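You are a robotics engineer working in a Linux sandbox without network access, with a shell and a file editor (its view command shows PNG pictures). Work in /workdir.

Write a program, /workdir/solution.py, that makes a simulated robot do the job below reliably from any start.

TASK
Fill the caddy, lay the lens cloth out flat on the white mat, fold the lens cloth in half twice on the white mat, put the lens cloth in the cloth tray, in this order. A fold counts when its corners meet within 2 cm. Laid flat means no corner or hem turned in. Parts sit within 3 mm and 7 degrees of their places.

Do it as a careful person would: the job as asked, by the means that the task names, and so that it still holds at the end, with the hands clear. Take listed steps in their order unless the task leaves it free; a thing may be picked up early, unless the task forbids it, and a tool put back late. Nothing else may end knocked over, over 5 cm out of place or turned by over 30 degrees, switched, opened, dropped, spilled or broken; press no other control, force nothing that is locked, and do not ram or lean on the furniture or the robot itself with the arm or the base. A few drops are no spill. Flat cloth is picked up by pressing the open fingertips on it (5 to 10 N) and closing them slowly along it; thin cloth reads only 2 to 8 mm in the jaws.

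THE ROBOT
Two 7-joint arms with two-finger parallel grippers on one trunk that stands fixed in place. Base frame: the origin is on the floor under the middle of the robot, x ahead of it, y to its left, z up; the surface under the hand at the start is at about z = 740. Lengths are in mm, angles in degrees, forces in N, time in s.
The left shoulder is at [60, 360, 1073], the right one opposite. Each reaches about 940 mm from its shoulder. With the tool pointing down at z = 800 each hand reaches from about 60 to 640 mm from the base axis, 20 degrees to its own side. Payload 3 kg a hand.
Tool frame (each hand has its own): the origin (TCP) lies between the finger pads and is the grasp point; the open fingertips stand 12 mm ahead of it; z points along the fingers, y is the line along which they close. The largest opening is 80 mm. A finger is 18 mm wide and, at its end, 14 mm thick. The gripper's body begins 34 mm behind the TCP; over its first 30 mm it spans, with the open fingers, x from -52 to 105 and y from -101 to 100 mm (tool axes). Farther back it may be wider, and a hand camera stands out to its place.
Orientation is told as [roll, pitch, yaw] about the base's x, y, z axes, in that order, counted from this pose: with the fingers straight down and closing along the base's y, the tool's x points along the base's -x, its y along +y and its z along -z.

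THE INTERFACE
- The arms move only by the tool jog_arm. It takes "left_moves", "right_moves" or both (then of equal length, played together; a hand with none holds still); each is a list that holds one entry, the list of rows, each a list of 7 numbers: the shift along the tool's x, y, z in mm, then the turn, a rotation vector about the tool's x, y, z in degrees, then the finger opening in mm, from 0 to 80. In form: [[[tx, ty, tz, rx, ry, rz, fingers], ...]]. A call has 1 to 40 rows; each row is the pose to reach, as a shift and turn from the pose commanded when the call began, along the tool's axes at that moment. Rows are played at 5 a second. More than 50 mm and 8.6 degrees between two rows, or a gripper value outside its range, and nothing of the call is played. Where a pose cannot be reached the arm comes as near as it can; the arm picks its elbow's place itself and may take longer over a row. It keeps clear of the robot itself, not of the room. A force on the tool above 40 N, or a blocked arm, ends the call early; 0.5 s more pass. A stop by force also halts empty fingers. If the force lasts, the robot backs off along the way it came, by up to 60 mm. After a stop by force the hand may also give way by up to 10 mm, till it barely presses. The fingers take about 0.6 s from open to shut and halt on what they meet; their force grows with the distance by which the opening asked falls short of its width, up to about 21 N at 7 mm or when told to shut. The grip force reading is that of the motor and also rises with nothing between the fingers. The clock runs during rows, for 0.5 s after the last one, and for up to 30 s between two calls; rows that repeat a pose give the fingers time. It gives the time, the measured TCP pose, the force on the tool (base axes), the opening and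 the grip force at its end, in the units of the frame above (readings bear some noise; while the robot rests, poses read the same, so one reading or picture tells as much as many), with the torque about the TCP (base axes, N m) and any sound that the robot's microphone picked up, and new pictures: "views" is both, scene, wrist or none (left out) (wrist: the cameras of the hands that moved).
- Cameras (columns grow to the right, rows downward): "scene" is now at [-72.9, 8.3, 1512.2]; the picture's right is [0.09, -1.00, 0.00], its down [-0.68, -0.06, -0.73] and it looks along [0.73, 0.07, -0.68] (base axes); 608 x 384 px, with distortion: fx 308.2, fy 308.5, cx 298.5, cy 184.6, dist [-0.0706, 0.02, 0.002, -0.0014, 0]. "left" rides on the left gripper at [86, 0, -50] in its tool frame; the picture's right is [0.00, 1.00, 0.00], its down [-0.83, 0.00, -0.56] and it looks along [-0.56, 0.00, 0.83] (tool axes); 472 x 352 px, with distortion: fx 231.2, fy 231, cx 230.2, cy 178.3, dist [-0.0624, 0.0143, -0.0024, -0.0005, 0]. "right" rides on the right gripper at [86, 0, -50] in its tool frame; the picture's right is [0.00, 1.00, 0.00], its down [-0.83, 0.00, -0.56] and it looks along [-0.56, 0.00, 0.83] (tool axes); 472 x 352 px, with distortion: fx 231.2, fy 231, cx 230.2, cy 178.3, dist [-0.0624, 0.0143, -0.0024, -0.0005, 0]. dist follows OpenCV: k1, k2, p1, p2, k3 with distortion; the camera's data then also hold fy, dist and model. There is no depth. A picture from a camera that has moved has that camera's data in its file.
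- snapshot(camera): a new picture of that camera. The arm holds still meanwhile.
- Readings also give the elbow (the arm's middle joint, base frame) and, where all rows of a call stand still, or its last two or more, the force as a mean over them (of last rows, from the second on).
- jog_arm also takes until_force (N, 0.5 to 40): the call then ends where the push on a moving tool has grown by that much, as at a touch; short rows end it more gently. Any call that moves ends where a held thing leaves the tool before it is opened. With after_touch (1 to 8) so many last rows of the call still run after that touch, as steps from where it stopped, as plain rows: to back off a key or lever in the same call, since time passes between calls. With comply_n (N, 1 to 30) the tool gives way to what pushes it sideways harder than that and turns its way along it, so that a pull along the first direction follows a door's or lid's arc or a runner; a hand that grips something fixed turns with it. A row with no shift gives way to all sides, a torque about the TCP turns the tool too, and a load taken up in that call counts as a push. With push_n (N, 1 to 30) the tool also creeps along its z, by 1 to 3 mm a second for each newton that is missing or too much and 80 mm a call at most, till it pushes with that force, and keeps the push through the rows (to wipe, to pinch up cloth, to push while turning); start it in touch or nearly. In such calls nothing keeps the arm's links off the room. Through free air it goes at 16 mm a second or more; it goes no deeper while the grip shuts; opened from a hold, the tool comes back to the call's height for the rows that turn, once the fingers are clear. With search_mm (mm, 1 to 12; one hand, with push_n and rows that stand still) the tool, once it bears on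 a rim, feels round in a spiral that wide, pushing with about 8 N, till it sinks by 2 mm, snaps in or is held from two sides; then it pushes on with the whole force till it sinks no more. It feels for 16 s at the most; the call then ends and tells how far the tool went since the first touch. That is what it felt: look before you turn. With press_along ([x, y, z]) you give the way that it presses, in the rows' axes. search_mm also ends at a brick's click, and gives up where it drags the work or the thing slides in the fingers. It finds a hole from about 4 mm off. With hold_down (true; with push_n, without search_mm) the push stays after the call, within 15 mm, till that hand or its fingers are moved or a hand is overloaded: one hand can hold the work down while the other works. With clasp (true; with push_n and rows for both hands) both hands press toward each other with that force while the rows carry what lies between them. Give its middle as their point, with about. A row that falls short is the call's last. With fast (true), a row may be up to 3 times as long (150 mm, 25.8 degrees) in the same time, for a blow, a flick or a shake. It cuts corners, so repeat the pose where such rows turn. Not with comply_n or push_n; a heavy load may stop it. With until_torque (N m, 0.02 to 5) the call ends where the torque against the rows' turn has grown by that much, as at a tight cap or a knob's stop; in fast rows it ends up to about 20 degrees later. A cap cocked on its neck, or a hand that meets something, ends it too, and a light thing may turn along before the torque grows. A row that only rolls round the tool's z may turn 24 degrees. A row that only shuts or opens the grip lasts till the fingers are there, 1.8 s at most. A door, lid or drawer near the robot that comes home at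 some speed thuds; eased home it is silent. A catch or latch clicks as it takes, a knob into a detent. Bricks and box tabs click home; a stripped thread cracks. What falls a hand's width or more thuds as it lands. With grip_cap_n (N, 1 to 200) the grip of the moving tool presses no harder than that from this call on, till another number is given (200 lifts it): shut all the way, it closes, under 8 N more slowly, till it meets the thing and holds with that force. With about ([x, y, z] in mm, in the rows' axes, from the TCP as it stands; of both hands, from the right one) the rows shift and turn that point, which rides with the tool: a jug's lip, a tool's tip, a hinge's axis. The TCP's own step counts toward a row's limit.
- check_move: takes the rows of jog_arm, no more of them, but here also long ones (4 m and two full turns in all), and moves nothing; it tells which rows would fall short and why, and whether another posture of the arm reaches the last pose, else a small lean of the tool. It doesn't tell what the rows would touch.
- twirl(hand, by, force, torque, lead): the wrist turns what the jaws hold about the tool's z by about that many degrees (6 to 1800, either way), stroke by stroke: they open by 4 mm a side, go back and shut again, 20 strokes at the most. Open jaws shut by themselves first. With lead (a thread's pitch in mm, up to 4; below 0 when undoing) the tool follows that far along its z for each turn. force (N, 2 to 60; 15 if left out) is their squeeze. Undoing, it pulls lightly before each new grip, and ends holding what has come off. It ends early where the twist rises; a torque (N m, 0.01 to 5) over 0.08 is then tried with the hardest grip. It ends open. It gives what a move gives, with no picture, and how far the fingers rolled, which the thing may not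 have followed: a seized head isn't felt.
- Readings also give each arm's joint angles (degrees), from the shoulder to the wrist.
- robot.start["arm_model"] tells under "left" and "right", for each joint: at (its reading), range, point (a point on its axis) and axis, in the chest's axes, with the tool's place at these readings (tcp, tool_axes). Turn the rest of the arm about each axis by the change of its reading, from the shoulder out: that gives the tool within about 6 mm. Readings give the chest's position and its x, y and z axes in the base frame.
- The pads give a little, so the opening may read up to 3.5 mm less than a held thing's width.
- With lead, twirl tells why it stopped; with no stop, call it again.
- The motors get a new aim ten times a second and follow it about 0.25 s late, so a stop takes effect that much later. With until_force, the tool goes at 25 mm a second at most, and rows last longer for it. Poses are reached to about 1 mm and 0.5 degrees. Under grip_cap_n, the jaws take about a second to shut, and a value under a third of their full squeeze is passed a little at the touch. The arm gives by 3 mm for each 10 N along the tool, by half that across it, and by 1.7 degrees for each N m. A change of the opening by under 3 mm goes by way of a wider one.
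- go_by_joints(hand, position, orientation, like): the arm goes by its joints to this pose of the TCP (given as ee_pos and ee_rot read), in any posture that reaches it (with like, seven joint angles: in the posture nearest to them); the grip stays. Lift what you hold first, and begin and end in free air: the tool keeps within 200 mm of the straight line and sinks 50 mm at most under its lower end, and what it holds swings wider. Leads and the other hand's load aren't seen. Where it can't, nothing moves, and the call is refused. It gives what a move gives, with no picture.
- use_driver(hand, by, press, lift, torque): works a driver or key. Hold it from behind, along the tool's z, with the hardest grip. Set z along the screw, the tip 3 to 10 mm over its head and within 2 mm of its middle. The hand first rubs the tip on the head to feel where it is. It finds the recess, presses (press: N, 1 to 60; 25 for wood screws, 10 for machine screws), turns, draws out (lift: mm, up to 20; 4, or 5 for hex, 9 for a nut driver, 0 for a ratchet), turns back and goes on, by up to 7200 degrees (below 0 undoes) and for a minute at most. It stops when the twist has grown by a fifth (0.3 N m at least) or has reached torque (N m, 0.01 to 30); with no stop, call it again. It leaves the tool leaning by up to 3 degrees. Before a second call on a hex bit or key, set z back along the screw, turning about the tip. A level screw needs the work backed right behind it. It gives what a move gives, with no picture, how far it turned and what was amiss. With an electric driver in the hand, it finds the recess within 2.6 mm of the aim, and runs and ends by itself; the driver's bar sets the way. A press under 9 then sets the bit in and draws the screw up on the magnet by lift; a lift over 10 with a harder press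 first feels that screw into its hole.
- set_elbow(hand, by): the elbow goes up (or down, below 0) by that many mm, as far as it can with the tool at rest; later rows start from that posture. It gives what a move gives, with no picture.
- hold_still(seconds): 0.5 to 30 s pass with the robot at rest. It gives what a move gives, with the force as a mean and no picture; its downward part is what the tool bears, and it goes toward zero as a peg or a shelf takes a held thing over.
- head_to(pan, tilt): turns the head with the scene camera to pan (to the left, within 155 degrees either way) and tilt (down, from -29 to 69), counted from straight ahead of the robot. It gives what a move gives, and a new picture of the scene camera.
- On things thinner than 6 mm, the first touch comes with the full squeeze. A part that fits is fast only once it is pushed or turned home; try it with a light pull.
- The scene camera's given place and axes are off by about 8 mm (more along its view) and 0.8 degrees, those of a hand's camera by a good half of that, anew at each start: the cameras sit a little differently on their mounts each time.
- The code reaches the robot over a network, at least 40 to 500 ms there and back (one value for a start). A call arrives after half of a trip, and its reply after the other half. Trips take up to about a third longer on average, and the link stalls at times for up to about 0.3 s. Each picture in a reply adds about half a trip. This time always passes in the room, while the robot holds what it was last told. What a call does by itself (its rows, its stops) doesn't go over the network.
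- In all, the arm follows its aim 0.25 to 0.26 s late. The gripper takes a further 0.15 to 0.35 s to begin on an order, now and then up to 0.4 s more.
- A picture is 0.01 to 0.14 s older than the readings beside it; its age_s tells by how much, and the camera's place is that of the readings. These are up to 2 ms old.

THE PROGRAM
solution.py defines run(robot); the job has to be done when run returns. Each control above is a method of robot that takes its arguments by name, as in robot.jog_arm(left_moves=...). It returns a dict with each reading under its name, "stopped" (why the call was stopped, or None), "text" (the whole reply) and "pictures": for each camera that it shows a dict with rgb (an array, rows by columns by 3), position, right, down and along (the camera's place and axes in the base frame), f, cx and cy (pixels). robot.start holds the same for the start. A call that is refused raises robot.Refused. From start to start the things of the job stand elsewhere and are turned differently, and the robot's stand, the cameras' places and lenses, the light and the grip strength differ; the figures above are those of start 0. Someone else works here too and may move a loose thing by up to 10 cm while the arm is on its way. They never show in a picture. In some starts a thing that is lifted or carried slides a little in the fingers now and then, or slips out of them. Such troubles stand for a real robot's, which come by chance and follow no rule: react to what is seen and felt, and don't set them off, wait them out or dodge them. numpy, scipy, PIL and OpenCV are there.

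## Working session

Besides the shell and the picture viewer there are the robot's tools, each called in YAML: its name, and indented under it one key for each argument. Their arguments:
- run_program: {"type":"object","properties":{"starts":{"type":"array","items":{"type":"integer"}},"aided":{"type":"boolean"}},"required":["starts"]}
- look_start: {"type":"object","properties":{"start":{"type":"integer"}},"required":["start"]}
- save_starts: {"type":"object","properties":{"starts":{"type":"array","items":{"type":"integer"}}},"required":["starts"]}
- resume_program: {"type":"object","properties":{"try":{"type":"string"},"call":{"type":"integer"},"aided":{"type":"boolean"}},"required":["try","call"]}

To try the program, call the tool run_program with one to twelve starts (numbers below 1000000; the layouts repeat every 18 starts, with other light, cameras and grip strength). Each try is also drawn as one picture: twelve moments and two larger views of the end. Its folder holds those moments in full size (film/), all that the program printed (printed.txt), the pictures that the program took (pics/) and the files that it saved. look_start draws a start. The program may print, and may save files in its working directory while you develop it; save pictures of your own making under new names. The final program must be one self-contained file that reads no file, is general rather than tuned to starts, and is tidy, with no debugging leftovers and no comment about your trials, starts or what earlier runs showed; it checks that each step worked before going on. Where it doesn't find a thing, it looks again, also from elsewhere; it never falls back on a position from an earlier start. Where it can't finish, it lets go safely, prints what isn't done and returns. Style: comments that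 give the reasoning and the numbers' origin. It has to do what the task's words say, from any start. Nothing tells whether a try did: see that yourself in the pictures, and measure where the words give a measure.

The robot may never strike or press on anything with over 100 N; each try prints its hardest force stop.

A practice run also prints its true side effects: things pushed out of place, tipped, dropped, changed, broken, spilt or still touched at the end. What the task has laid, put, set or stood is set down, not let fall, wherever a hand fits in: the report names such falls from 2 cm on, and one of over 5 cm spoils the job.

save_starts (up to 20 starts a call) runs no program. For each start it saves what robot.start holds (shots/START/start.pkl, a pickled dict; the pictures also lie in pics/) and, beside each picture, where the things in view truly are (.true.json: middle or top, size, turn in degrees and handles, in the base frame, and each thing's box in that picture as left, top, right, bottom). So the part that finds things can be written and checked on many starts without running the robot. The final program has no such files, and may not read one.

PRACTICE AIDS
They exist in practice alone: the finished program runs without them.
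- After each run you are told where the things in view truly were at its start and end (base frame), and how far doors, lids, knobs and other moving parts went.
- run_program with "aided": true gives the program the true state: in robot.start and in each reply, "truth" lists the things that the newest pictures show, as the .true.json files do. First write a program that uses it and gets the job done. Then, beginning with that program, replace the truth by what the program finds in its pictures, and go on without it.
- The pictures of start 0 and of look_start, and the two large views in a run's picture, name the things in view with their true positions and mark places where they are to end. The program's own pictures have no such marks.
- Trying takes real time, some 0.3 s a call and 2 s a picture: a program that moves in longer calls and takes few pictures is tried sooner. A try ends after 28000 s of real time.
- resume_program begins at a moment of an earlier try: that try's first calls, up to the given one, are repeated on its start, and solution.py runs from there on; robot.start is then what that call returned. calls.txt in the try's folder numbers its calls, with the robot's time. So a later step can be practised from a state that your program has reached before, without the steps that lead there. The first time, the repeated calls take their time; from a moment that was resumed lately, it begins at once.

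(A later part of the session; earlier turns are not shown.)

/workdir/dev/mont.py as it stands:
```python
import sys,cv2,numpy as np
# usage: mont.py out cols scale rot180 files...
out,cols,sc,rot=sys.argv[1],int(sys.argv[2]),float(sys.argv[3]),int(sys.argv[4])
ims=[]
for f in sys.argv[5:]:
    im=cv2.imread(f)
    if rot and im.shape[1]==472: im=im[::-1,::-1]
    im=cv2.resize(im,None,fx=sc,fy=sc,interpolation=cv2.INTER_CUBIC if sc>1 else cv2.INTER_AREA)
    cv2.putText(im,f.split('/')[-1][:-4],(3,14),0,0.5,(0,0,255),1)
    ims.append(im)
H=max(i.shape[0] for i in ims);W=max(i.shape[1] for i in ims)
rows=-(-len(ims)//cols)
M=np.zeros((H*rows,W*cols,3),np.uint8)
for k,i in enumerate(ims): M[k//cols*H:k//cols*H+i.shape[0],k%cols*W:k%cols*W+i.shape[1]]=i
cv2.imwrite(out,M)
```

run_program:
  starts: [1,3,4,13]
  aided: true

```text
start 1: the program ran to its end; ended at 20 s after 9 calls; force stops 0; side effects: clean cloth is still touched; picture: runs/012_start1/film.png
truly, at the start (base frame, mm): air blower middle [585.0, 291.0, 794.0], turned -29.0 degrees; fluid bottle middle [756.0, 276.0, 782.0], turned 165.0 degrees; swab tube middle [618.0, 166.0, 780.0], turned 29.0 degrees; dust brush middle [587.0, 12.0, 773.0], turned -112.0 degrees; tissue pack middle [678.0, 201.0, 770.0], turned -48.0 degrees; lens cloth middle [607.0, -513.0, 756.0], its own corners [[699.0, -506.0, 741.0], [651.0, -594.0, 741.0], [576.0, -590.0, 741.0], [525.0, -395.0, 738.0]], 33% lying open; white mat top [740.0, -200.0, 742.0], turned -90.0 degrees; clean tray top [943.0, -471.0, 744.0], turned -73.0 degrees; caddy middle [810.0, 115.0, 752.0], turned -90.0 degrees
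truly, at the end (base frame, mm): air blower middle [585.0, 291.0, 794.0], turned -29.0 degrees; fluid bottle middle [756.0, 276.0, 782.0], turned 165.0 degrees; swab tube middle [618.0, 166.0, 780.0], turned 29.0 degrees; dust brush middle [587.0, 12.0, 773.0], turned -112.0 degrees; tissue pack middle [678.0, 201.0, 770.0], turned -48.0 degrees; lens cloth middle [599.0, -150.0, 1046.0], its own corners [[630.0, -104.0, 903.0], [626.0, -173.0, 1047.0], [567.0, -133.0, 1074.0], [555.0, -180.0, 932.0]], 14% lying open; white mat top [740.0, -200.0, 742.0], turned -90.0 degrees; clean tray top [943.0, -471.0, 744.0], turned -73.0 degrees
T0 1797928960.5660384
t=4.2 left want [ 400  650 1050] at [398.8, 648.0, 1051.9] rot [0.0, 0.0, 0.0] w 80.0 F [-0.1, 0.7, 0.2] stop None j [-10. -19. -30. 139. -11.  58. -32.]
t=4.2 right want [ 400 -650 1050] at [399.5, -652.0, 1051.2] rot [0.0, 0.0, 0.0] w 80.0 F [-0.3, -0.2, -0.4] stop None j [-16. -17. -24. 139.  -8.  57. -34.]
t=6.3 right want [ 607. -513.  950.] at [ 603.7 -511.8  946.5] rot [-0.1, 0.2, 0.0] w 80.0 F [-1.3, -0.5, -0.1] stop None j [-3.7, 12.2, -12.1, 122.7, 3.4, 45.6, -17.8]
t=7.9 right want [ 607. -513.  820.] at [ 613.9 -509.7  819.3] rot [0.0, 0.0, 0.0] w 50.0 F [0.4, 0.0, -0.3] stop None j [-5.6, 28.0, -9.1, 121.7, 8.3, 31.0, -20.8]
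t=9.5 right want [ 607. -513.  770.] at [ 604.9 -514.6  771.7] rot [0.0, 0.0, 0.0] w 50.0 F [-0.1, -1.3, 0.8] stop None j [-7.4, 33.5, -7.6, 121.8, 9.9, 25.3, -22.7]
t=15.3 right grip 0 at [604.8, -514.6, 772.0] w 2.8 gf 9.9 F [-0.3, 0.1, 0.1] stop None
t=19.9 right want [ 600. -150. 1150.] at [ 597.9 -152.2 1153.5] rot [-0.3, 0.0, 44.9] w 2.5 F [0.0, 0.6, -1.2] stop None j [14.2, 2.6, 7.2, 103.2, -0.6, 74.2, -23.4]
   CLOTH [599.0, -146.0, 1047.0] own [[631.0, -85.0, 906.0], [626.0, -172.0, 1047.0], [569.0, -134.0, 1074.0], [551.0, -175.0, 932.0]] top 1163.0 open 0.15 {}
T1 1797929012.164435 51.59839677810669

start 3: the program ran to its end; ended at 22 s after 9 calls; force stops 0; side effects: clean cloth is still touched; picture: runs/012_start3/film.png
truly, at the start (base frame, mm): air blower middle [641.0, 382.0, 795.0], turned -2.0 degrees; fluid bottle middle [738.0, 602.0, 782.0], turned -110.0 degrees; swab tube middle [682.0, 479.0, 780.0], turned 5.0 degrees; dust brush middle [744.0, 401.0, 773.0], turned -40.0 degrees; tissue pack middle [574.0, 432.0, 770.0], turned 60.0 degrees; lens cloth middle [578.0, -101.0, 754.0], its own corners [[684.0, -131.0, 741.0], [614.0, -177.0, 740.0], [546.0, -177.0, 741.0], [555.0, -40.0, 761.0]], 33% lying open; white mat top [740.0, 200.0, 742.0], turned -90.0 degrees; clean tray top [893.0, -94.0, 744.0], turned -97.0 degrees; cloth tray middle [893.0, -94.0, 750.0], turned -97.0 degrees
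truly, at the end (base frame, mm): air blower middle [641.0, 382.0, 795.0], turned -2.0 degrees; fluid bottle middle [738.0, 602.0, 782.0], turned -110.0 degrees; swab tube middle [682.0, 479.0, 780.0], turned 5.0 degrees; dust brush middle [744.0, 401.0, 773.0], turned -40.0 degrees; tissue pack middle [574.0, 432.0, 770.0], turned 60.0 degrees; lens cloth middle [602.0, 50.0, 1077.0], its own corners [[613.0, 95.0, 977.0], [633.0, 27.0, 1032.0], [603.0, -8.0, 1054.0], [593.0, 107.0, 986.0]], 19% lying open; white mat top [740.0, 200.0, 742.0], turned -90.0 degrees; clean tray top [893.0, -94.0, 744.0], turned -97.0 degrees
T0 1797928960.7296374
t=4.3 left want [ 400  650 1050] at [399.4, 650.5, 1050.5] rot [0.0, 0.0, 0.0] w 79.7 F [0.1, 0.6, 1.4] stop None j [-13. -18. -27. 139.  -9.  57. -33.]
t=4.3 right want [ 400 -650 1050] at [401.6, -651.8, 1047.7] rot [0.1, 0.0, 0.0] w 80.1 F [1.3, 0.5, 0.6] stop None j [ -2. -19. -37. 139. -13.  58. -30.]
t=8.8 right want [ 578. -101.  950.] at [ 575.4 -100.6  950. ] rot [0.0, 0.0, 0.0] w 80.1 F [-0.5, -0.9, 1.4] stop None j [24.8, 13.4, 2.0, 120.1, -0.6, 46.5, 27.1]
t=11.0 right want [ 578. -101.  820.] at [579.6 -99.8 821.4] rot [0.0, 0.0, 0.0] w 49.8 F [-0.2, 0.6, 0.3] stop None j [27.7, 28.2, -1.1, 120.3, 1.0, 31.5, 26.0]
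t=12.6 right want [ 578. -101.  770.] at [ 578.2 -100.5  769.5] rot [0.0, 0.0, 0.0] w 49.8 F [0.3, 0.8, -0.5] stop None j [27.5, 34.9, -0.8, 119.0, 1.1, 26.1, 25.8]
t=18.4 right grip 0 at [578.1, -100.6, 769.7] w 2.9 gf 11.4 F [-0.1, 0.1, 0.5] stop None
t=21.9 right want [ 600.   50. 1150.] at [ 598.5   48.6 1151. ] rot [-0.1, -0.1, 45.1] w 2.5 F [0.2, -0.8, -0.4] stop None j [30.6, 22.4, 8.6, 76.5, -3.4, 81.3, -6.0]
   CLOTH [602.0, 51.0, 1077.0] own [[616.0, 99.0, 978.0], [632.0, 22.0, 1032.0], [601.0, -7.0, 1054.0], [589.0, 112.0, 988.0]] top 1165.0 open 0.19 {}
T1 1797929009.696688 48.96705102920532

start 4: the program ran to its end; ended at 21 s after 9 calls; force stops 0; side effects: none; picture: runs/012_start4/film.png
truly, at the start (base frame, mm): air blower middle [726.0, 606.0, 794.0], turned 10.0 degrees; fluid bottle middle [673.0, 489.0, 782.0], turned 8.0 degrees; swab tube middle [738.0, 482.0, 780.0], turned -142.0 degrees; dust brush middle [682.0, 441.0, 773.0], turned -136.0 degrees; tissue pack middle [636.0, 619.0, 770.0], turned -57.0 degrees; lens cloth middle [563.0, -119.0, 739.0], its own corners [[664.0, -95.0, 741.0], [641.0, -195.0, 741.0], [516.0, -175.0, 660.0], [532.0, -23.0, 674.0]], 26% lying open; white mat top [740.0, 200.0, 742.0], turned -90.0 degrees; clean tray top [899.0, -131.0, 744.0], turned -110.0 degrees
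truly, at the end (base frame, mm): air blower middle [726.0, 606.0, 794.0], turned 10.0 degrees; fluid bottle middle [673.0, 489.0, 782.0], turned 8.0 degrees; swab tube middle [738.0, 482.0, 780.0], turned -142.0 degrees; dust brush middle [682.0, 441.0, 773.0], turned -136.0 degrees; tissue pack middle [636.0, 619.0, 770.0], turned -57.0 degrees; lens cloth middle [562.0, -119.0, 736.0], its own corners [[665.0, -96.0, 741.0], [639.0, -193.0, 741.0], [526.0, -179.0, 660.0], [533.0, -22.0, 675.0]], 26% lying open; white mat top [740.0, 200.0, 742.0], turned -90.0 degrees; clean tray top [899.0, -131.0, 744.0], turned -110.0 degrees
T0 1797928959.4185677
t=3.9 left want [ 400  650 1050] at [398.7, 651.0, 1049.6] rot [0.0, 0.0, 0.0] w 79.8 F [0.3, 0.0, 0.7] stop None j [-18. -17. -22. 139.  -8.  57. -35.]
t=3.9 right want [ 400 -650 1050] at [398.7, -651.2, 1050.9] rot [0.1, 0.0, 0.0] w 80.0 F [-0.2, 0.1, 0.5] stop None j [ -0. -20. -38. 139. -15.  58. -29.]
t=9.1 right want [ 575. -119.  950.] at [ 577.4 -119.8  947. ] rot [0.0, 0.0, 0.0] w 80.0 F [-0.1, -0.6, 0.4] stop None j [27.2, 12.7, -2.4, 121.6, 0.7, 45.7, 24.4]
t=12.1 right want [ 575. -119.  820.] at [ 574.1 -118.6  821.1] rot [0.0, 0.0, 0.0] w 50.0 F [0.4, -0.3, 0.1] stop None j [29.0, 26.7, -3.7, 123.1, 3.3, 30.2, 22.9]
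t=14.1 right want [ 575. -119.  770.] at [ 574.9 -117.9  769.9] rot [0.0, 0.0, 0.0] w 50.0 F [-0.3, -0.6, -0.7] stop None j [28.4, 33.8, -3.0, 121.3, 3.9, 25.1, 22.5]
t=16.2 right grip 0 at [574.8, -118.0, 770.0] w 0.0 gf 23.2 F [0.3, 0.7, -0.2] stop None
t=20.3 right want [ 600.   50. 1150.] at [ 600.    51.6 1149.7] rot [-0.3, 0.0, 45.0] w 0.0 F [-0.2, 0.2, -0.2] stop None j [32.9, 23.0, 5.9, 75.7, -2.6, 81.5, -6.4]
   CLOTH [562.0, -119.0, 736.0] own [[665.0, -96.0, 741.0], [639.0, -193.0, 741.0], [526.0, -179.0, 660.0], [533.0, -22.0, 675.0]] top 784.0 open 0.26 {}
T1 1797928988.5289223 29.110355138778687

start 13: the program ran to its end; ended at 19 s after 9 calls; force stops 0; side effects: clean cloth is still touched; picture: runs/012_start13/film.png
truly, at the start (base frame, mm): air blower middle [583.0, 677.0, 794.0], turned -127.0 degrees; fluid bottle middle [741.0, 503.0, 782.0], turned -174.0 degrees; swab tube middle [674.0, 491.0, 780.0], turned -142.0 degrees; dust brush middle [605.0, 539.0, 773.0], turned -141.0 degrees; tissue pack middle [674.0, 548.0, 770.0], turned -6.0 degrees; lens cloth middle [558.0, -72.0, 748.0], its own corners [[652.0, -91.0, 741.0], [598.0, -146.0, 740.0], [528.0, -136.0, 692.0], [517.0, 63.0, 727.0]], 30% lying open; white mat top [740.0, 250.0, 742.0], turned -90.0 degrees; clean tray top [836.0, -68.0, 744.0], turned -88.0 degrees; cloth tray middle [836.0, -68.0, 750.0], turned -88.0 degrees; caddy middle [810.0, 565.0, 752.0], turned -90.0 degrees
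truly, at the end (base frame, mm): air blower middle [583.0, 677.0, 794.0], turned -127.0 degrees; fluid bottle middle [741.0, 503.0, 782.0], turned -174.0 degrees; swab tube middle [674.0, 491.0, 780.0], turned -142.0 degrees; dust brush middle [605.0, 539.0, 773.0], turned -141.0 degrees; tissue pack middle [674.0, 548.0, 770.0], turned -6.0 degrees; lens cloth middle [589.0, 59.0, 1077.0], its own corners [[619.0, 96.0, 1020.0], [627.0, 60.0, 1007.0], [552.0, 50.0, 965.0], [517.0, 50.0, 1003.0]], 18% lying open; white mat top [740.0, 250.0, 742.0], turned -90.0 degrees; clean tray top [836.0, -68.0, 744.0], turned -88.0 degrees
T0 1797928962.1535552
t=4.4 left want [ 400  650 1050] at [399.8, 650.1, 1049.7] rot [-0.1, 0.0, 0.0] w 79.8 F [0.4, -0.4, -0.4] stop None j [-30. -16. -10. 139.  -3.  57. -38.]
t=4.4 right want [ 400 -650 1050] at [398.6, -647.9, 1049.0] rot [0.2, 0.0, 0.1] w 79.9 F [-0.3, -0.3, -0.4] stop None j [ -2. -20. -36. 139. -14.  58. -30.]
t=9.0 right want [575. -72. 950.] at [578.9 -74.7 947.9] rot [0.0, 0.0, 0.0] w 79.9 F [0.0, 0.7, 0.7] stop None j [25.6, 15.9, 3.4, 116.8, -1.2, 47.4, 29.6]
t=11.2 right want [575. -72. 820.] at [574.1 -72.7 820.8] rot [0.0, 0.0, 0.0] w 50.0 F [0.0, -0.7, 0.5] stop None j [28.7, 29.2, 0.5, 118.5, -0.5, 32.3, 29.5]
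t=12.8 right want [575. -72. 770.] at [574.7 -71.1 769.7] rot [0.0, 0.1, 0.0] w 50.0 F [-0.3, -0.2, 0.0] stop None j [28.8, 36.1, 0.5, 116.5, -0.6, 27.5, 29.7]
t=15.0 right grip 0 at [574.9, -71.3, 770.4] w 2.1 gf 25.7 F [0.2, -0.7, 0.1] stop None
t=18.7 right want [ 600.   75. 1150.] at [ 599.3   74.3 1149.9] rot [-0.2, -0.1, 45.0] w 2.1 F [0.6, 0.4, -0.6] stop None j [31.5, 26.4, 10.2, 70.7, -4.7, 83.2, -3.8]
   CLOTH [590.0, 58.0, 1077.0] own [[619.0, 97.0, 1020.0], [626.0, 60.0, 1007.0], [552.0, 47.0, 965.0], [517.0, 49.0, 1003.0]] top 1164.0 open 0.18 {}
T1 1797929004.175653 42.02209830284119
```

```bash
cd /workdir; for R in $(ls -d runs/* | tail -4); do echo $R; grep -E '^T[01]|CLOTH|grip' $R/printed.txt | cut -c1-170; done; python3 dev/mont.py tmp/a.png 3 0.9 1 $(for R in $(ls -d runs/* | tail -4); do ls $R/pics/*.png | tail -n 3; done)
```

```text
runs/012_start1
T0 1797928960.5660384
t=15.3 right grip 0 at [604.8, -514.6, 772.0] w 2.8 gf 9.9 F [-0.3, 0.1, 0.1] stop None
   CLOTH [599.0, -146.0, 1047.0] own [[631.0, -85.0, 906.0], [626.0, -172.0, 1047.0], [569.0, -134.0, 1074.0], [551.0, -175.0, 932.0]] top 1163.0 open 0.15 {}
T1 1797929012.164435 51.59839677810669
runs/012_start13
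T0 1797928962.1535552
t=15.0 right grip 0 at [574.9, -71.3, 770.4] w 2.1 gf 25.7 F [0.2, -0.7, 0.1] stop None
   CLOTH [590.0, 58.0, 1077.0] own [[619.0, 97.0, 1020.0], [626.0, 60.0, 1007.0], [552.0, 47.0, 965.0], [517.0, 49.0, 1003.0]] top 1164.0 open 0.18 {}
T1 1797929004.175653 42.02209830284119
runs/012_start3
T0 1797928960.7296374
t=18.4 right grip 0 at [578.1, -100.6, 769.7] w 2.9 gf 11.4 F [-0.1, 0.1, 0.5] stop None
   CLOTH [602.0, 51.0, 1077.0] own [[616.0, 99.0, 978.0], [632.0, 22.0, 1032.0], [601.0, -7.0, 1054.0], [589.0, 112.0, 988.0]] top 1165.0 open 0.19 {}
T1 1797929009.696688 48.96705102920532
runs/012_start4
T0 1797928959.4185677
t=16.2 right grip 0 at [574.8, -118.0, 770.0] w 0.0 gf 23.2 F [0.3, 0.7, -0.2] stop None
   CLOTH [562.0, -119.0, 736.0] own [[665.0, -96.0, 741.0], [639.0, -193.0, 741.0], [526.0, -179.0, 660.0], [533.0, -22.0, 675.0]] top 784.0 open 0.26 {}
T1 1797928988.5289223 29.110355138778687
```

View /workdir/tmp/a.png

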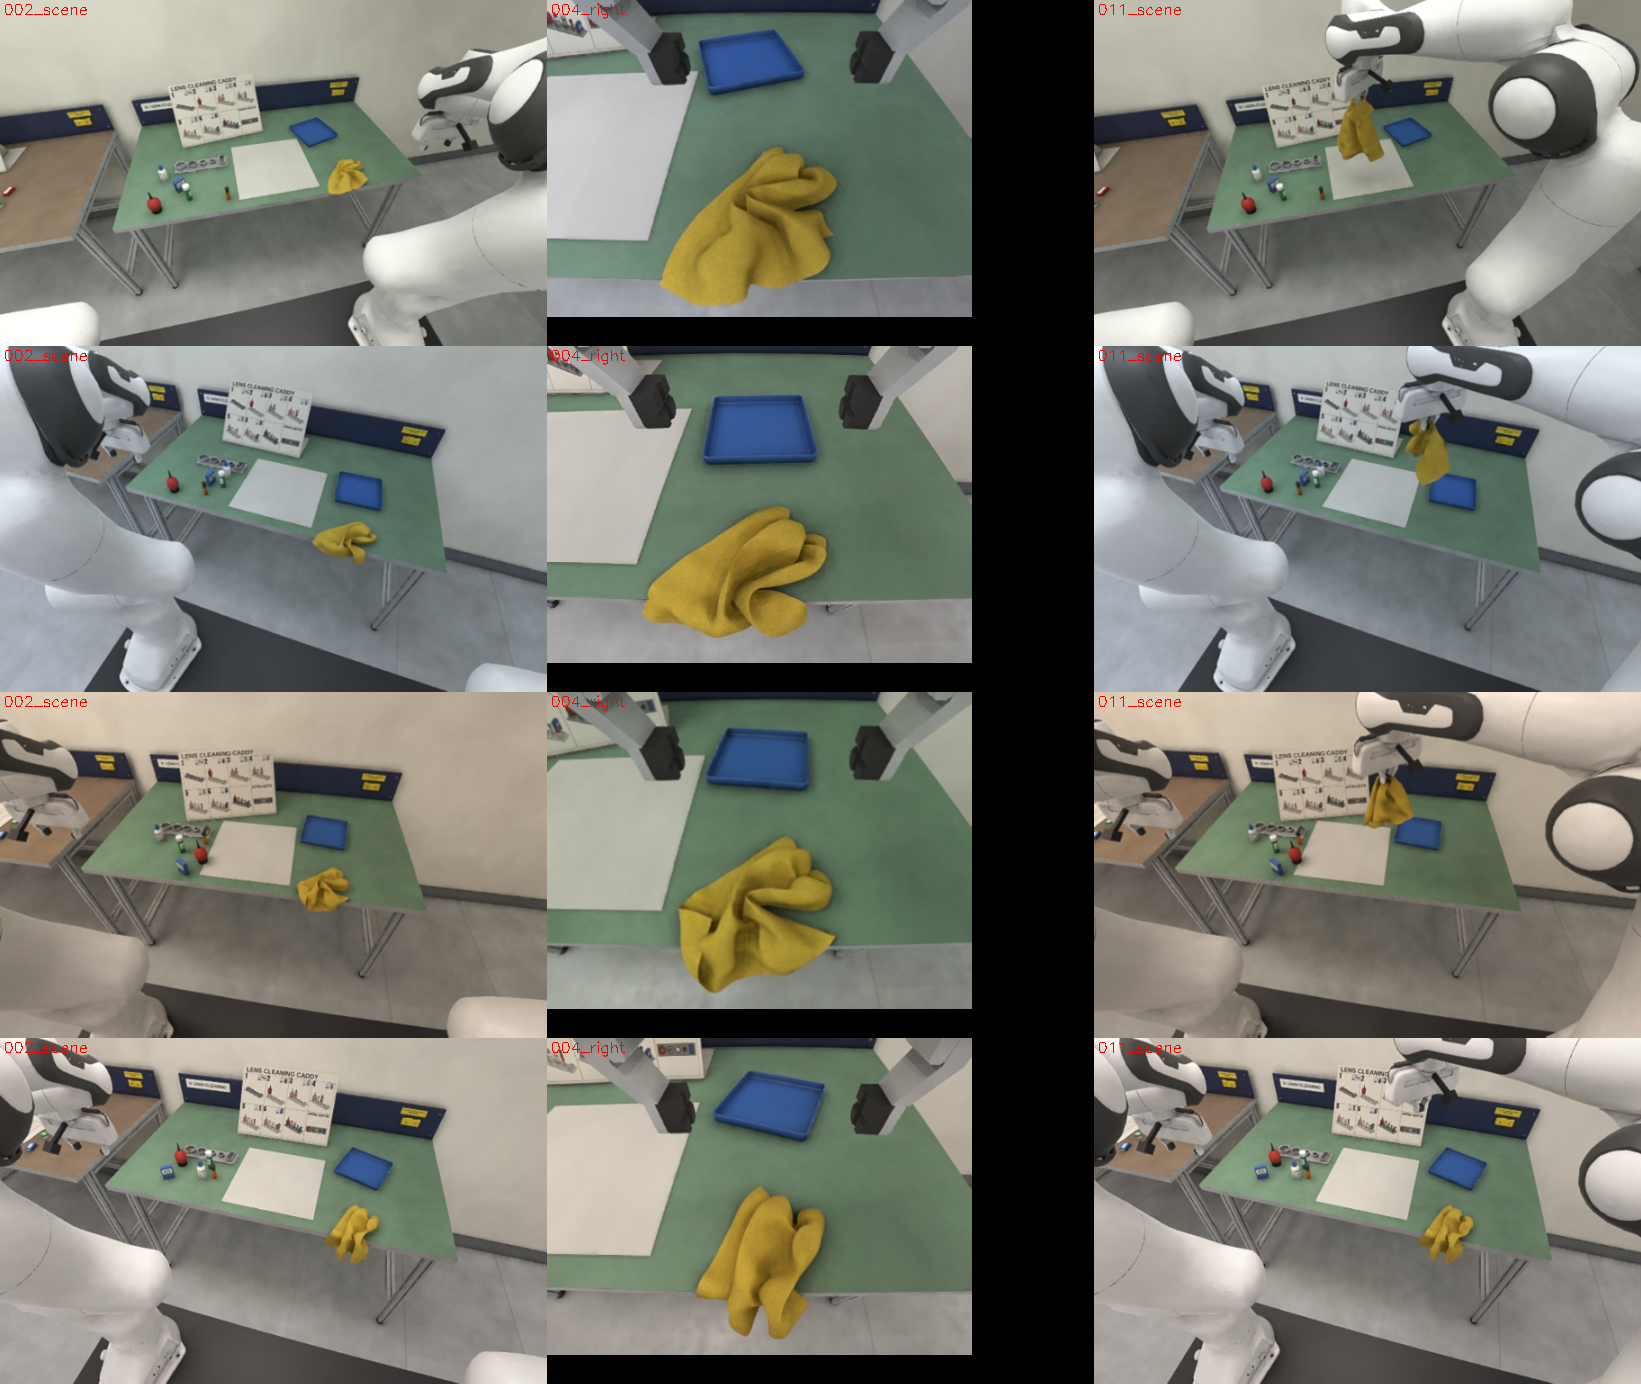

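```bash
cd /workdir; ls; ls runs dev tmp | head -100; cat dev/explib.py
```

```text
dev
pics
runs
shots
solution.py
start0
tmp
dev:
explib.py
mont.py
tab.py

runs:
002_start1
003_start0
004_start0
005_start0
006_start0
007_start0
008_start0
009_start0
010_start0
011_start0
012_start1
012_start13
012_start3
012_start4

tmp:
a.png
b.png
m0.png
m1.png
import numpy as np, cv2, pickle, time
from scipy.spatial.transform import Rotation as Rot
R0=np.diag([-1.,1.,-1.])
def ori(roll=0,pitch=0,yaw=0):
    return Rot.from_euler('xyz',[roll,pitch,yaw],degrees=True).as_matrix()@R0
class Bot:
    def __init__(s,robot):
        s.r=robot; s.last=robot.start; s.grip={h:80. for h in('left','right')}; s.n=0; s.log=[]
    def pose(s,h):
        return np.array(s.last[h+'_ee_pos'],float),ori(*s.last[h+'_ee_rot'])
    def rows(s,h,wps,step=40,astep=8):
        p0,Rb=s.pose(h); p,R=p0,Rb; out=[]; g=s.grip[h]
        for w in wps:
            q=np.array(w[0],float); Q=R if w[1] is None else w[1]
            if len(w)>2 and w[2] is not None: g=w[2]
            rv=Rot.from_matrix(R.T@Q).as_rotvec()
            n=max(1,int(np.ceil(max(np.linalg.norm(q-p)/step,np.degrees(np.linalg.norm(rv))/astep))))
            for i in range(1,n+1):
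                pi=p+(q-p)*i/n; Ri=R@Rot.from_rotvec(rv*i/n).as_matrix()
                out.append([*(Rb.T@(pi-p0)),*Rot.from_matrix(Rb.T@Ri).as_rotvec(degrees=True),g])
            p,R=q,Q
        s.grip[h]=g
        return [[float(v) for v in r] for r in out]
    def go(s,h,*wps,step=40,astep=8,**kw):
        rows=s.rows(h,wps,step,astep)
        s.last=s.r.jog_arm(**{h+'_moves':[rows]},**kw)
        p,_=s.pose(h)
        print(f"t={s.last['clock']:.1f} {h} want {np.round(wps[-1][0],1)} at {p} rot {s.last[h+'_ee_rot']} w {s.last[h+'_gripper_width']} F {s.last[h+'_force']} stop {s.last['stopped']} j {s.last[h+'_joint angles']}")
        return s.last
    def snap(s,c,name=None):
        r=s.r.snapshot(camera=c); s.n+=1
        pickle.dump(r,open(f'{name or s.n}_{c}.pkl','wb'))
        return r
    def cloth(s,r=None):
        r=r or s.r.snapshot(camera='scene')
        for t in r.get('truth',[]):
            if t['name']=='lens cloth':
                print('   CLOTH',t['centre'],'own',t['own_corners'],'top',t['top_z'],'open',t['lies_open'],{k:v for k,v in t.items() if k not in('name','centre','own_corners','top_z','lies_open','box','corners')}); return t
    def hold(s,h,g,n=4,**kw):
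        s.grip[h]=g
        s.last=s.r.jog_arm(**{h+'_moves':[[[0,0,0,0,0,0,g]]*n]},**kw)
        print(f"t={s.last['clock']:.1f} {h} grip {g} at {s.last[h+'_ee_pos']} w {s.last[h+'_gripper_width']} gf {s.last[h+'_grasp_force']} F {s.last[h+'_force']} stop {s.last['stopped']}")
    def go2(s,L,Rr,step=40,astep=8,**kw):
        st={h:s.pose(h) for h in('left','right')}; cur=dict(st); out={'left':[],'right':[]}
        for wl,wr in zip(L,Rr):
            seg={}; n=1
            for h,w in(('left',wl),('right',wr)):
                p,R=cur[h]; q=np.array(w[0],float); Q=R if w[1] is None else w[1]
                if len(w)>2 and w[2] is not None: s.grip[h]=w[2]
                rv=Rot.from_matrix(R.T@Q).as_rotvec(); seg[h]=(p,R,q,rv); cur[h]=(q,Q)
                n=max(n,int(np.ceil(max(np.linalg.norm(q-p)/step,np.degrees(np.linalg.norm(rv))/astep))))
            for h,(p,R,q,rv) in seg.items():
                p0,Rb=st[h]
                for i in range(1,n+1):
                    pi=p+(q-p)*i/n; Ri=R@Rot.from_rotvec(rv*i/n).as_matrix()
                    out[h].append([float(v) for v in (*(Rb.T@(pi-p0)),*Rot.from_matrix(Rb.T@Ri).as_rotvec(degrees=True),s.grip[h])])
        s.last=s.r.jog_arm(left_moves=[out['left']],right_moves=[out['right']],**kw)
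        for h,w in(('left',L[-1]),('right',Rr[-1])):
            print(f"t={s.last['clock']:.1f} {h} want {np.round(w[0],1)} at {s.last[h+'_ee_pos']} rot {s.last[h+'_ee_rot']} w {s.last[h+'_gripper_width']} F {s.last[h+'_force']} stop {s.last['stopped']} j {np.round(s.last[h+'_joint angles'])}")
def lean(yaw,out=0,side=0):
    # tool yawed, then fingers swung toward +x by out and toward +y by side
    return Rot.from_euler('yx',[-out,side],degrees=True).as_matrix()@ori(yaw=yaw)
def pinch(b,h,xy,R,w,F,rate=4,lift=50,z0=768,w1=None):
    b.go(h,([*xy,z0+25],R,w),([*xy,z0],R,w))
    b.go(h,([*xy,742],R),step=4,until_force=3)
    gs=[w,w,w]+list(np.arange(w-rate,0,-rate))+[0,0,0]
    b.last=b.r.jog_arm(**{h+'_moves':[[[0,0,0,0,0,0,float(g)] for g in gs]]},push_n=F); b.grip[h]=0
    print('PINCH',xy,w,F,rate,'->',b.last[h+'_ee_pos'],'w',b.last[h+'_gripper_width'],b.last[h+'_force'],b.last['stopped'])
    b.snap(h)
    b.go(h,([*xy,756+lift],R),step=20)
    return b.cloth(b.snap(h))
```

View /workdir/start0/pics/000_scene.png

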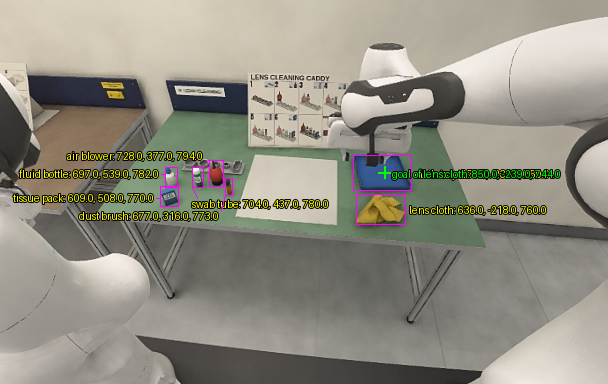

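```bash
cd /workdir; cat shots/0/pics/000_scene.true.json | python3 -c "
import json,sys
d=json.load(sys.stdin)
for t in (d if isinstance(d,list) else d.get('things',d)): print(t)
"; ls shots/0 shots/0/pics; ls runs/003_start0 runs/003_start0/pics; cat dev/mont.py; python3 -c "
import pickle
d=pickle.load(open('shots/0/start.pkl','rb'))
print(d.keys()); print(d['arm_model'])"
```

```text
{'name': 'air blower', 'centre': [728.0, 377.0, 794.0], 'size': [49.0, 49.0, 108.0], 'yaw': 11.0, 'tilt': 0, 'foot_top_z': [740.0, 848.0], 'box': [209, 160, 223, 186]}
{'name': 'fluid bottle', 'centre': [697.0, 539.0, 782.0], 'size': [32.0, 32.0, 84.0], 'yaw': 88.0, 'tilt': 0, 'foot_top_z': [740.0, 824.0], 'box': [165, 167, 177, 187]}
{'name': 'swab tube', 'centre': [704.0, 437.0, 780.0], 'size': [26.0, 26.0, 80.0], 'yaw': -103.0, 'tilt': 0, 'foot_top_z': [740.0, 820.0], 'box': [192, 167, 203, 187]}
{'name': 'dust brush', 'centre': [677.0, 316.0, 773.0], 'size': [18.0, 18.0, 66.0], 'yaw': 123.0, 'tilt': 0, 'foot_top_z': [740.0, 806.0], 'box': [225, 178, 232, 195]}
{'name': 'tissue pack', 'centre': [609.0, 508.0, 770.0], 'size': [44.0, 18.0, 60.0], 'yaw': -55.0, 'tilt': 0, 'foot_top_z': [740.0, 800.0], 'box': [160, 186, 178, 206]}
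{'name': 'lens cloth', 'centre': [636.0, -218.0, 760.0], 'corners': [[579.0, -133.0, 749.0], [585.0, -267.0, 764.0], [651.0, -304.0, 744.0], [717.0, -208.0, 753.0]], 'top_z': 802.0, 'own_corners': [[706.0, -206.0, 741.0], [669.0, -293.0, 753.0], [651.0, -304.0, 744.0], [641.0, -154.0, 741.0]], 'lies_open': 0.22, 'box': [356, 194, 405, 224]}
{'name': 'white mat', 'top': [740.0, 100.0, 742.0], 'size': [340.0, 340.0], 'yaw': -90.0}
{'name': 'clean tray', 'top': [850.0, -239.0, 744.0], 'size': [184.0, 184.0], 'yaw': -83.0}
{'name': 'cloth tray', 'centre': [850.0, -239.0, 750.0], 'size': [190.0, 190.0, 20.0], 'yaw': -83.0, 'tilt': 0, 'foot_top_z': [740.0, 760.0], 'box': [353, 155, 411, 190]}
shots/0:
pics
start.pkl

shots/0/pics:
000_left.json
000_left.png
000_left.true.json
000_right.json
000_right.png
000_right.true.json
000_scene.json
000_scene.png
000_scene.true.json
runs/003_start0:
a_left.pkl
b_left.pkl
c_left.pkl
calls.txt
d_left.pkl
e_left.pkl
f_left.pkl
film
film.png
g_left.pkl
h_left.pkl
i_left.pkl
j_left.pkl
k_scene.pkl
pics
printed.txt
solution.py

runs/003_start0/pics:
000_left.json
000_left.png
000_right.json
000_right.png
000_scene.json
000_scene.png
004_left.json
004_left.png
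006_left.json
006_left.png
008_left.json
008_left.png
010_left.json
010_left.png
013_left.json
013_left.png
015_left.json
015_left.png
017_left.json
017_left.png
020_left.json
020_left.png
022_left.json
022_left.png
024_left.json
024_left.png
028_scene.json
028_scene.png
029_scene.json
029_scene.png
import sys,cv2,numpy as np
# usage: mont.py out cols scale rot180 files...
out,cols,sc,rot=sys.argv[1],int(sys.argv[2]),float(sys.argv[3]),int(sys.argv[4])
ims=[]
for f in sys.argv[5:]:
    im=cv2.imread(f)
    if rot and im.shape[1]==472: im=im[::-1,::-1]
    im=cv2.resize(im,None,fx=sc,fy=sc,interpolation=cv2.INTER_CUBIC if sc>1 else cv2.INTER_AREA)
    cv2.putText(im,f.split('/')[-1][:-4],(3,14),0,0.5,(0,0,255),1)
    ims.append(im)
H=max(i.shape[0] for i in ims);W=max(i.shape[1] for i in ims)
rows=-(-len(ims)//cols)
M=np.zeros((H*rows,W*cols,3),np.uint8)
for k,i in enumerate(ims): M[k//cols*H:k//cols*H+i.shape[0],k%cols*W:k%cols*W+i.shape[1]]=i
cv2.imwrite(out,M)
dict_keys(['stopped', 'text', 'clock', 'left_ee_pos', 'left_ee_rot', 'left_force', 'left_torque', 'left_gripper_width', 'left_grasp_force', 'left_joint angles', 'left_elbow', 'right_ee_pos', 'right_ee_rot', 'right_force', 'right_torque', 'right_gripper_width', 'right_grasp_force', 'right_joint angles', 'right_elbow', 'chest position', 'chest axes', 'head pan, tilt', 'pictures', 'arm_model'])
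{'left': {'at': [-57.41, -15.33, 1.21, 148.69, 0.44, 46.63, -56.54], 'range': [[-164.0, 164.0], [-99.0, 99.0], [-164.0, 164.0], [6.0, 174.0], [-164.0, 164.0], [-33.0, 179.0], [-209.0, 119.0]], 'point': [[60.0, 360.0, 0.0], [60.0, 360.0, 0.0], [15.0, 289.6, 304.8], [59.3, 355.7, 326.6], [245.0, 635.5, 122.9], [245.0, 635.5, 122.9], [293.5, 708.9, 15.9]], 'axis': [[0.0, 0.0, -1.0], [-0.8426, 0.5386, 0.0], [0.1424, 0.2228, -0.9644], [-0.8314, 0.5557, 0.0056], [-0.4008, -0.6065, 0.6867], [-0.8343, 0.5513, 0.0], [0.0, -0.0001, 1.0]], 'slides': [False, False, False, False, False, False, False], 'tcp': [293.5, 708.9, -84.1], 'tool_axes': [[-1.0, 0.0, 0.0], [0.0, 1.0, 0.0001], [0.0, 0.0001, -1.0]]}, 'right': {'at': [22.2, 2.99, 4.59, 119.65, -0.29, 57.36, 26.93], 'range': [[-164.0, 164.0], [-99.0, 99.0], [-164.0, 164.0], [6.0, 174.0], [-164.0, 164.0], [-33.0, 179.0], [-209.0, 119.0]], 'point': [[60.0, -360.0, 0.0], [60.0, -360.0, 0.0], [75.3, -353.8, 315.6], [148.8, -316.6, 311.3], [477.0, -150.4, 173.7], [477.0, -150.4, 173.7], [555.4, -110.5, 66.7]], 'axis': [[0.0, 0.0, 1.0], [-0.3778, 0.9259, 0.0], [0.0483, 0.0197, 0.9986], [-0.4505, 0.8928, 0.0042], [0.7508, 0.3814, -0.5393], [-0.4529, 0.8916, 0.0], [0.0001, 0.0, -1.0]], 'slides': [False, False, False, False, False, False, False], 'tcp': [555.4, -110.5, -33.3], 'tool_axes': [[-1.0, 0.0, -0.0001], [0.0, 1.0, 0.0], [0.0001, 0.0, -1.0]]}}
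```

```bash
cd /workdir; python3 dev/mont.py tmp/a.png 2 2 1 runs/003_start0/pics/017_left.png runs/003_start0/pics/020_left.png runs/003_start0/pics/022_left.png runs/003_start0/pics/024_left.png
```

```text
(no output)
```

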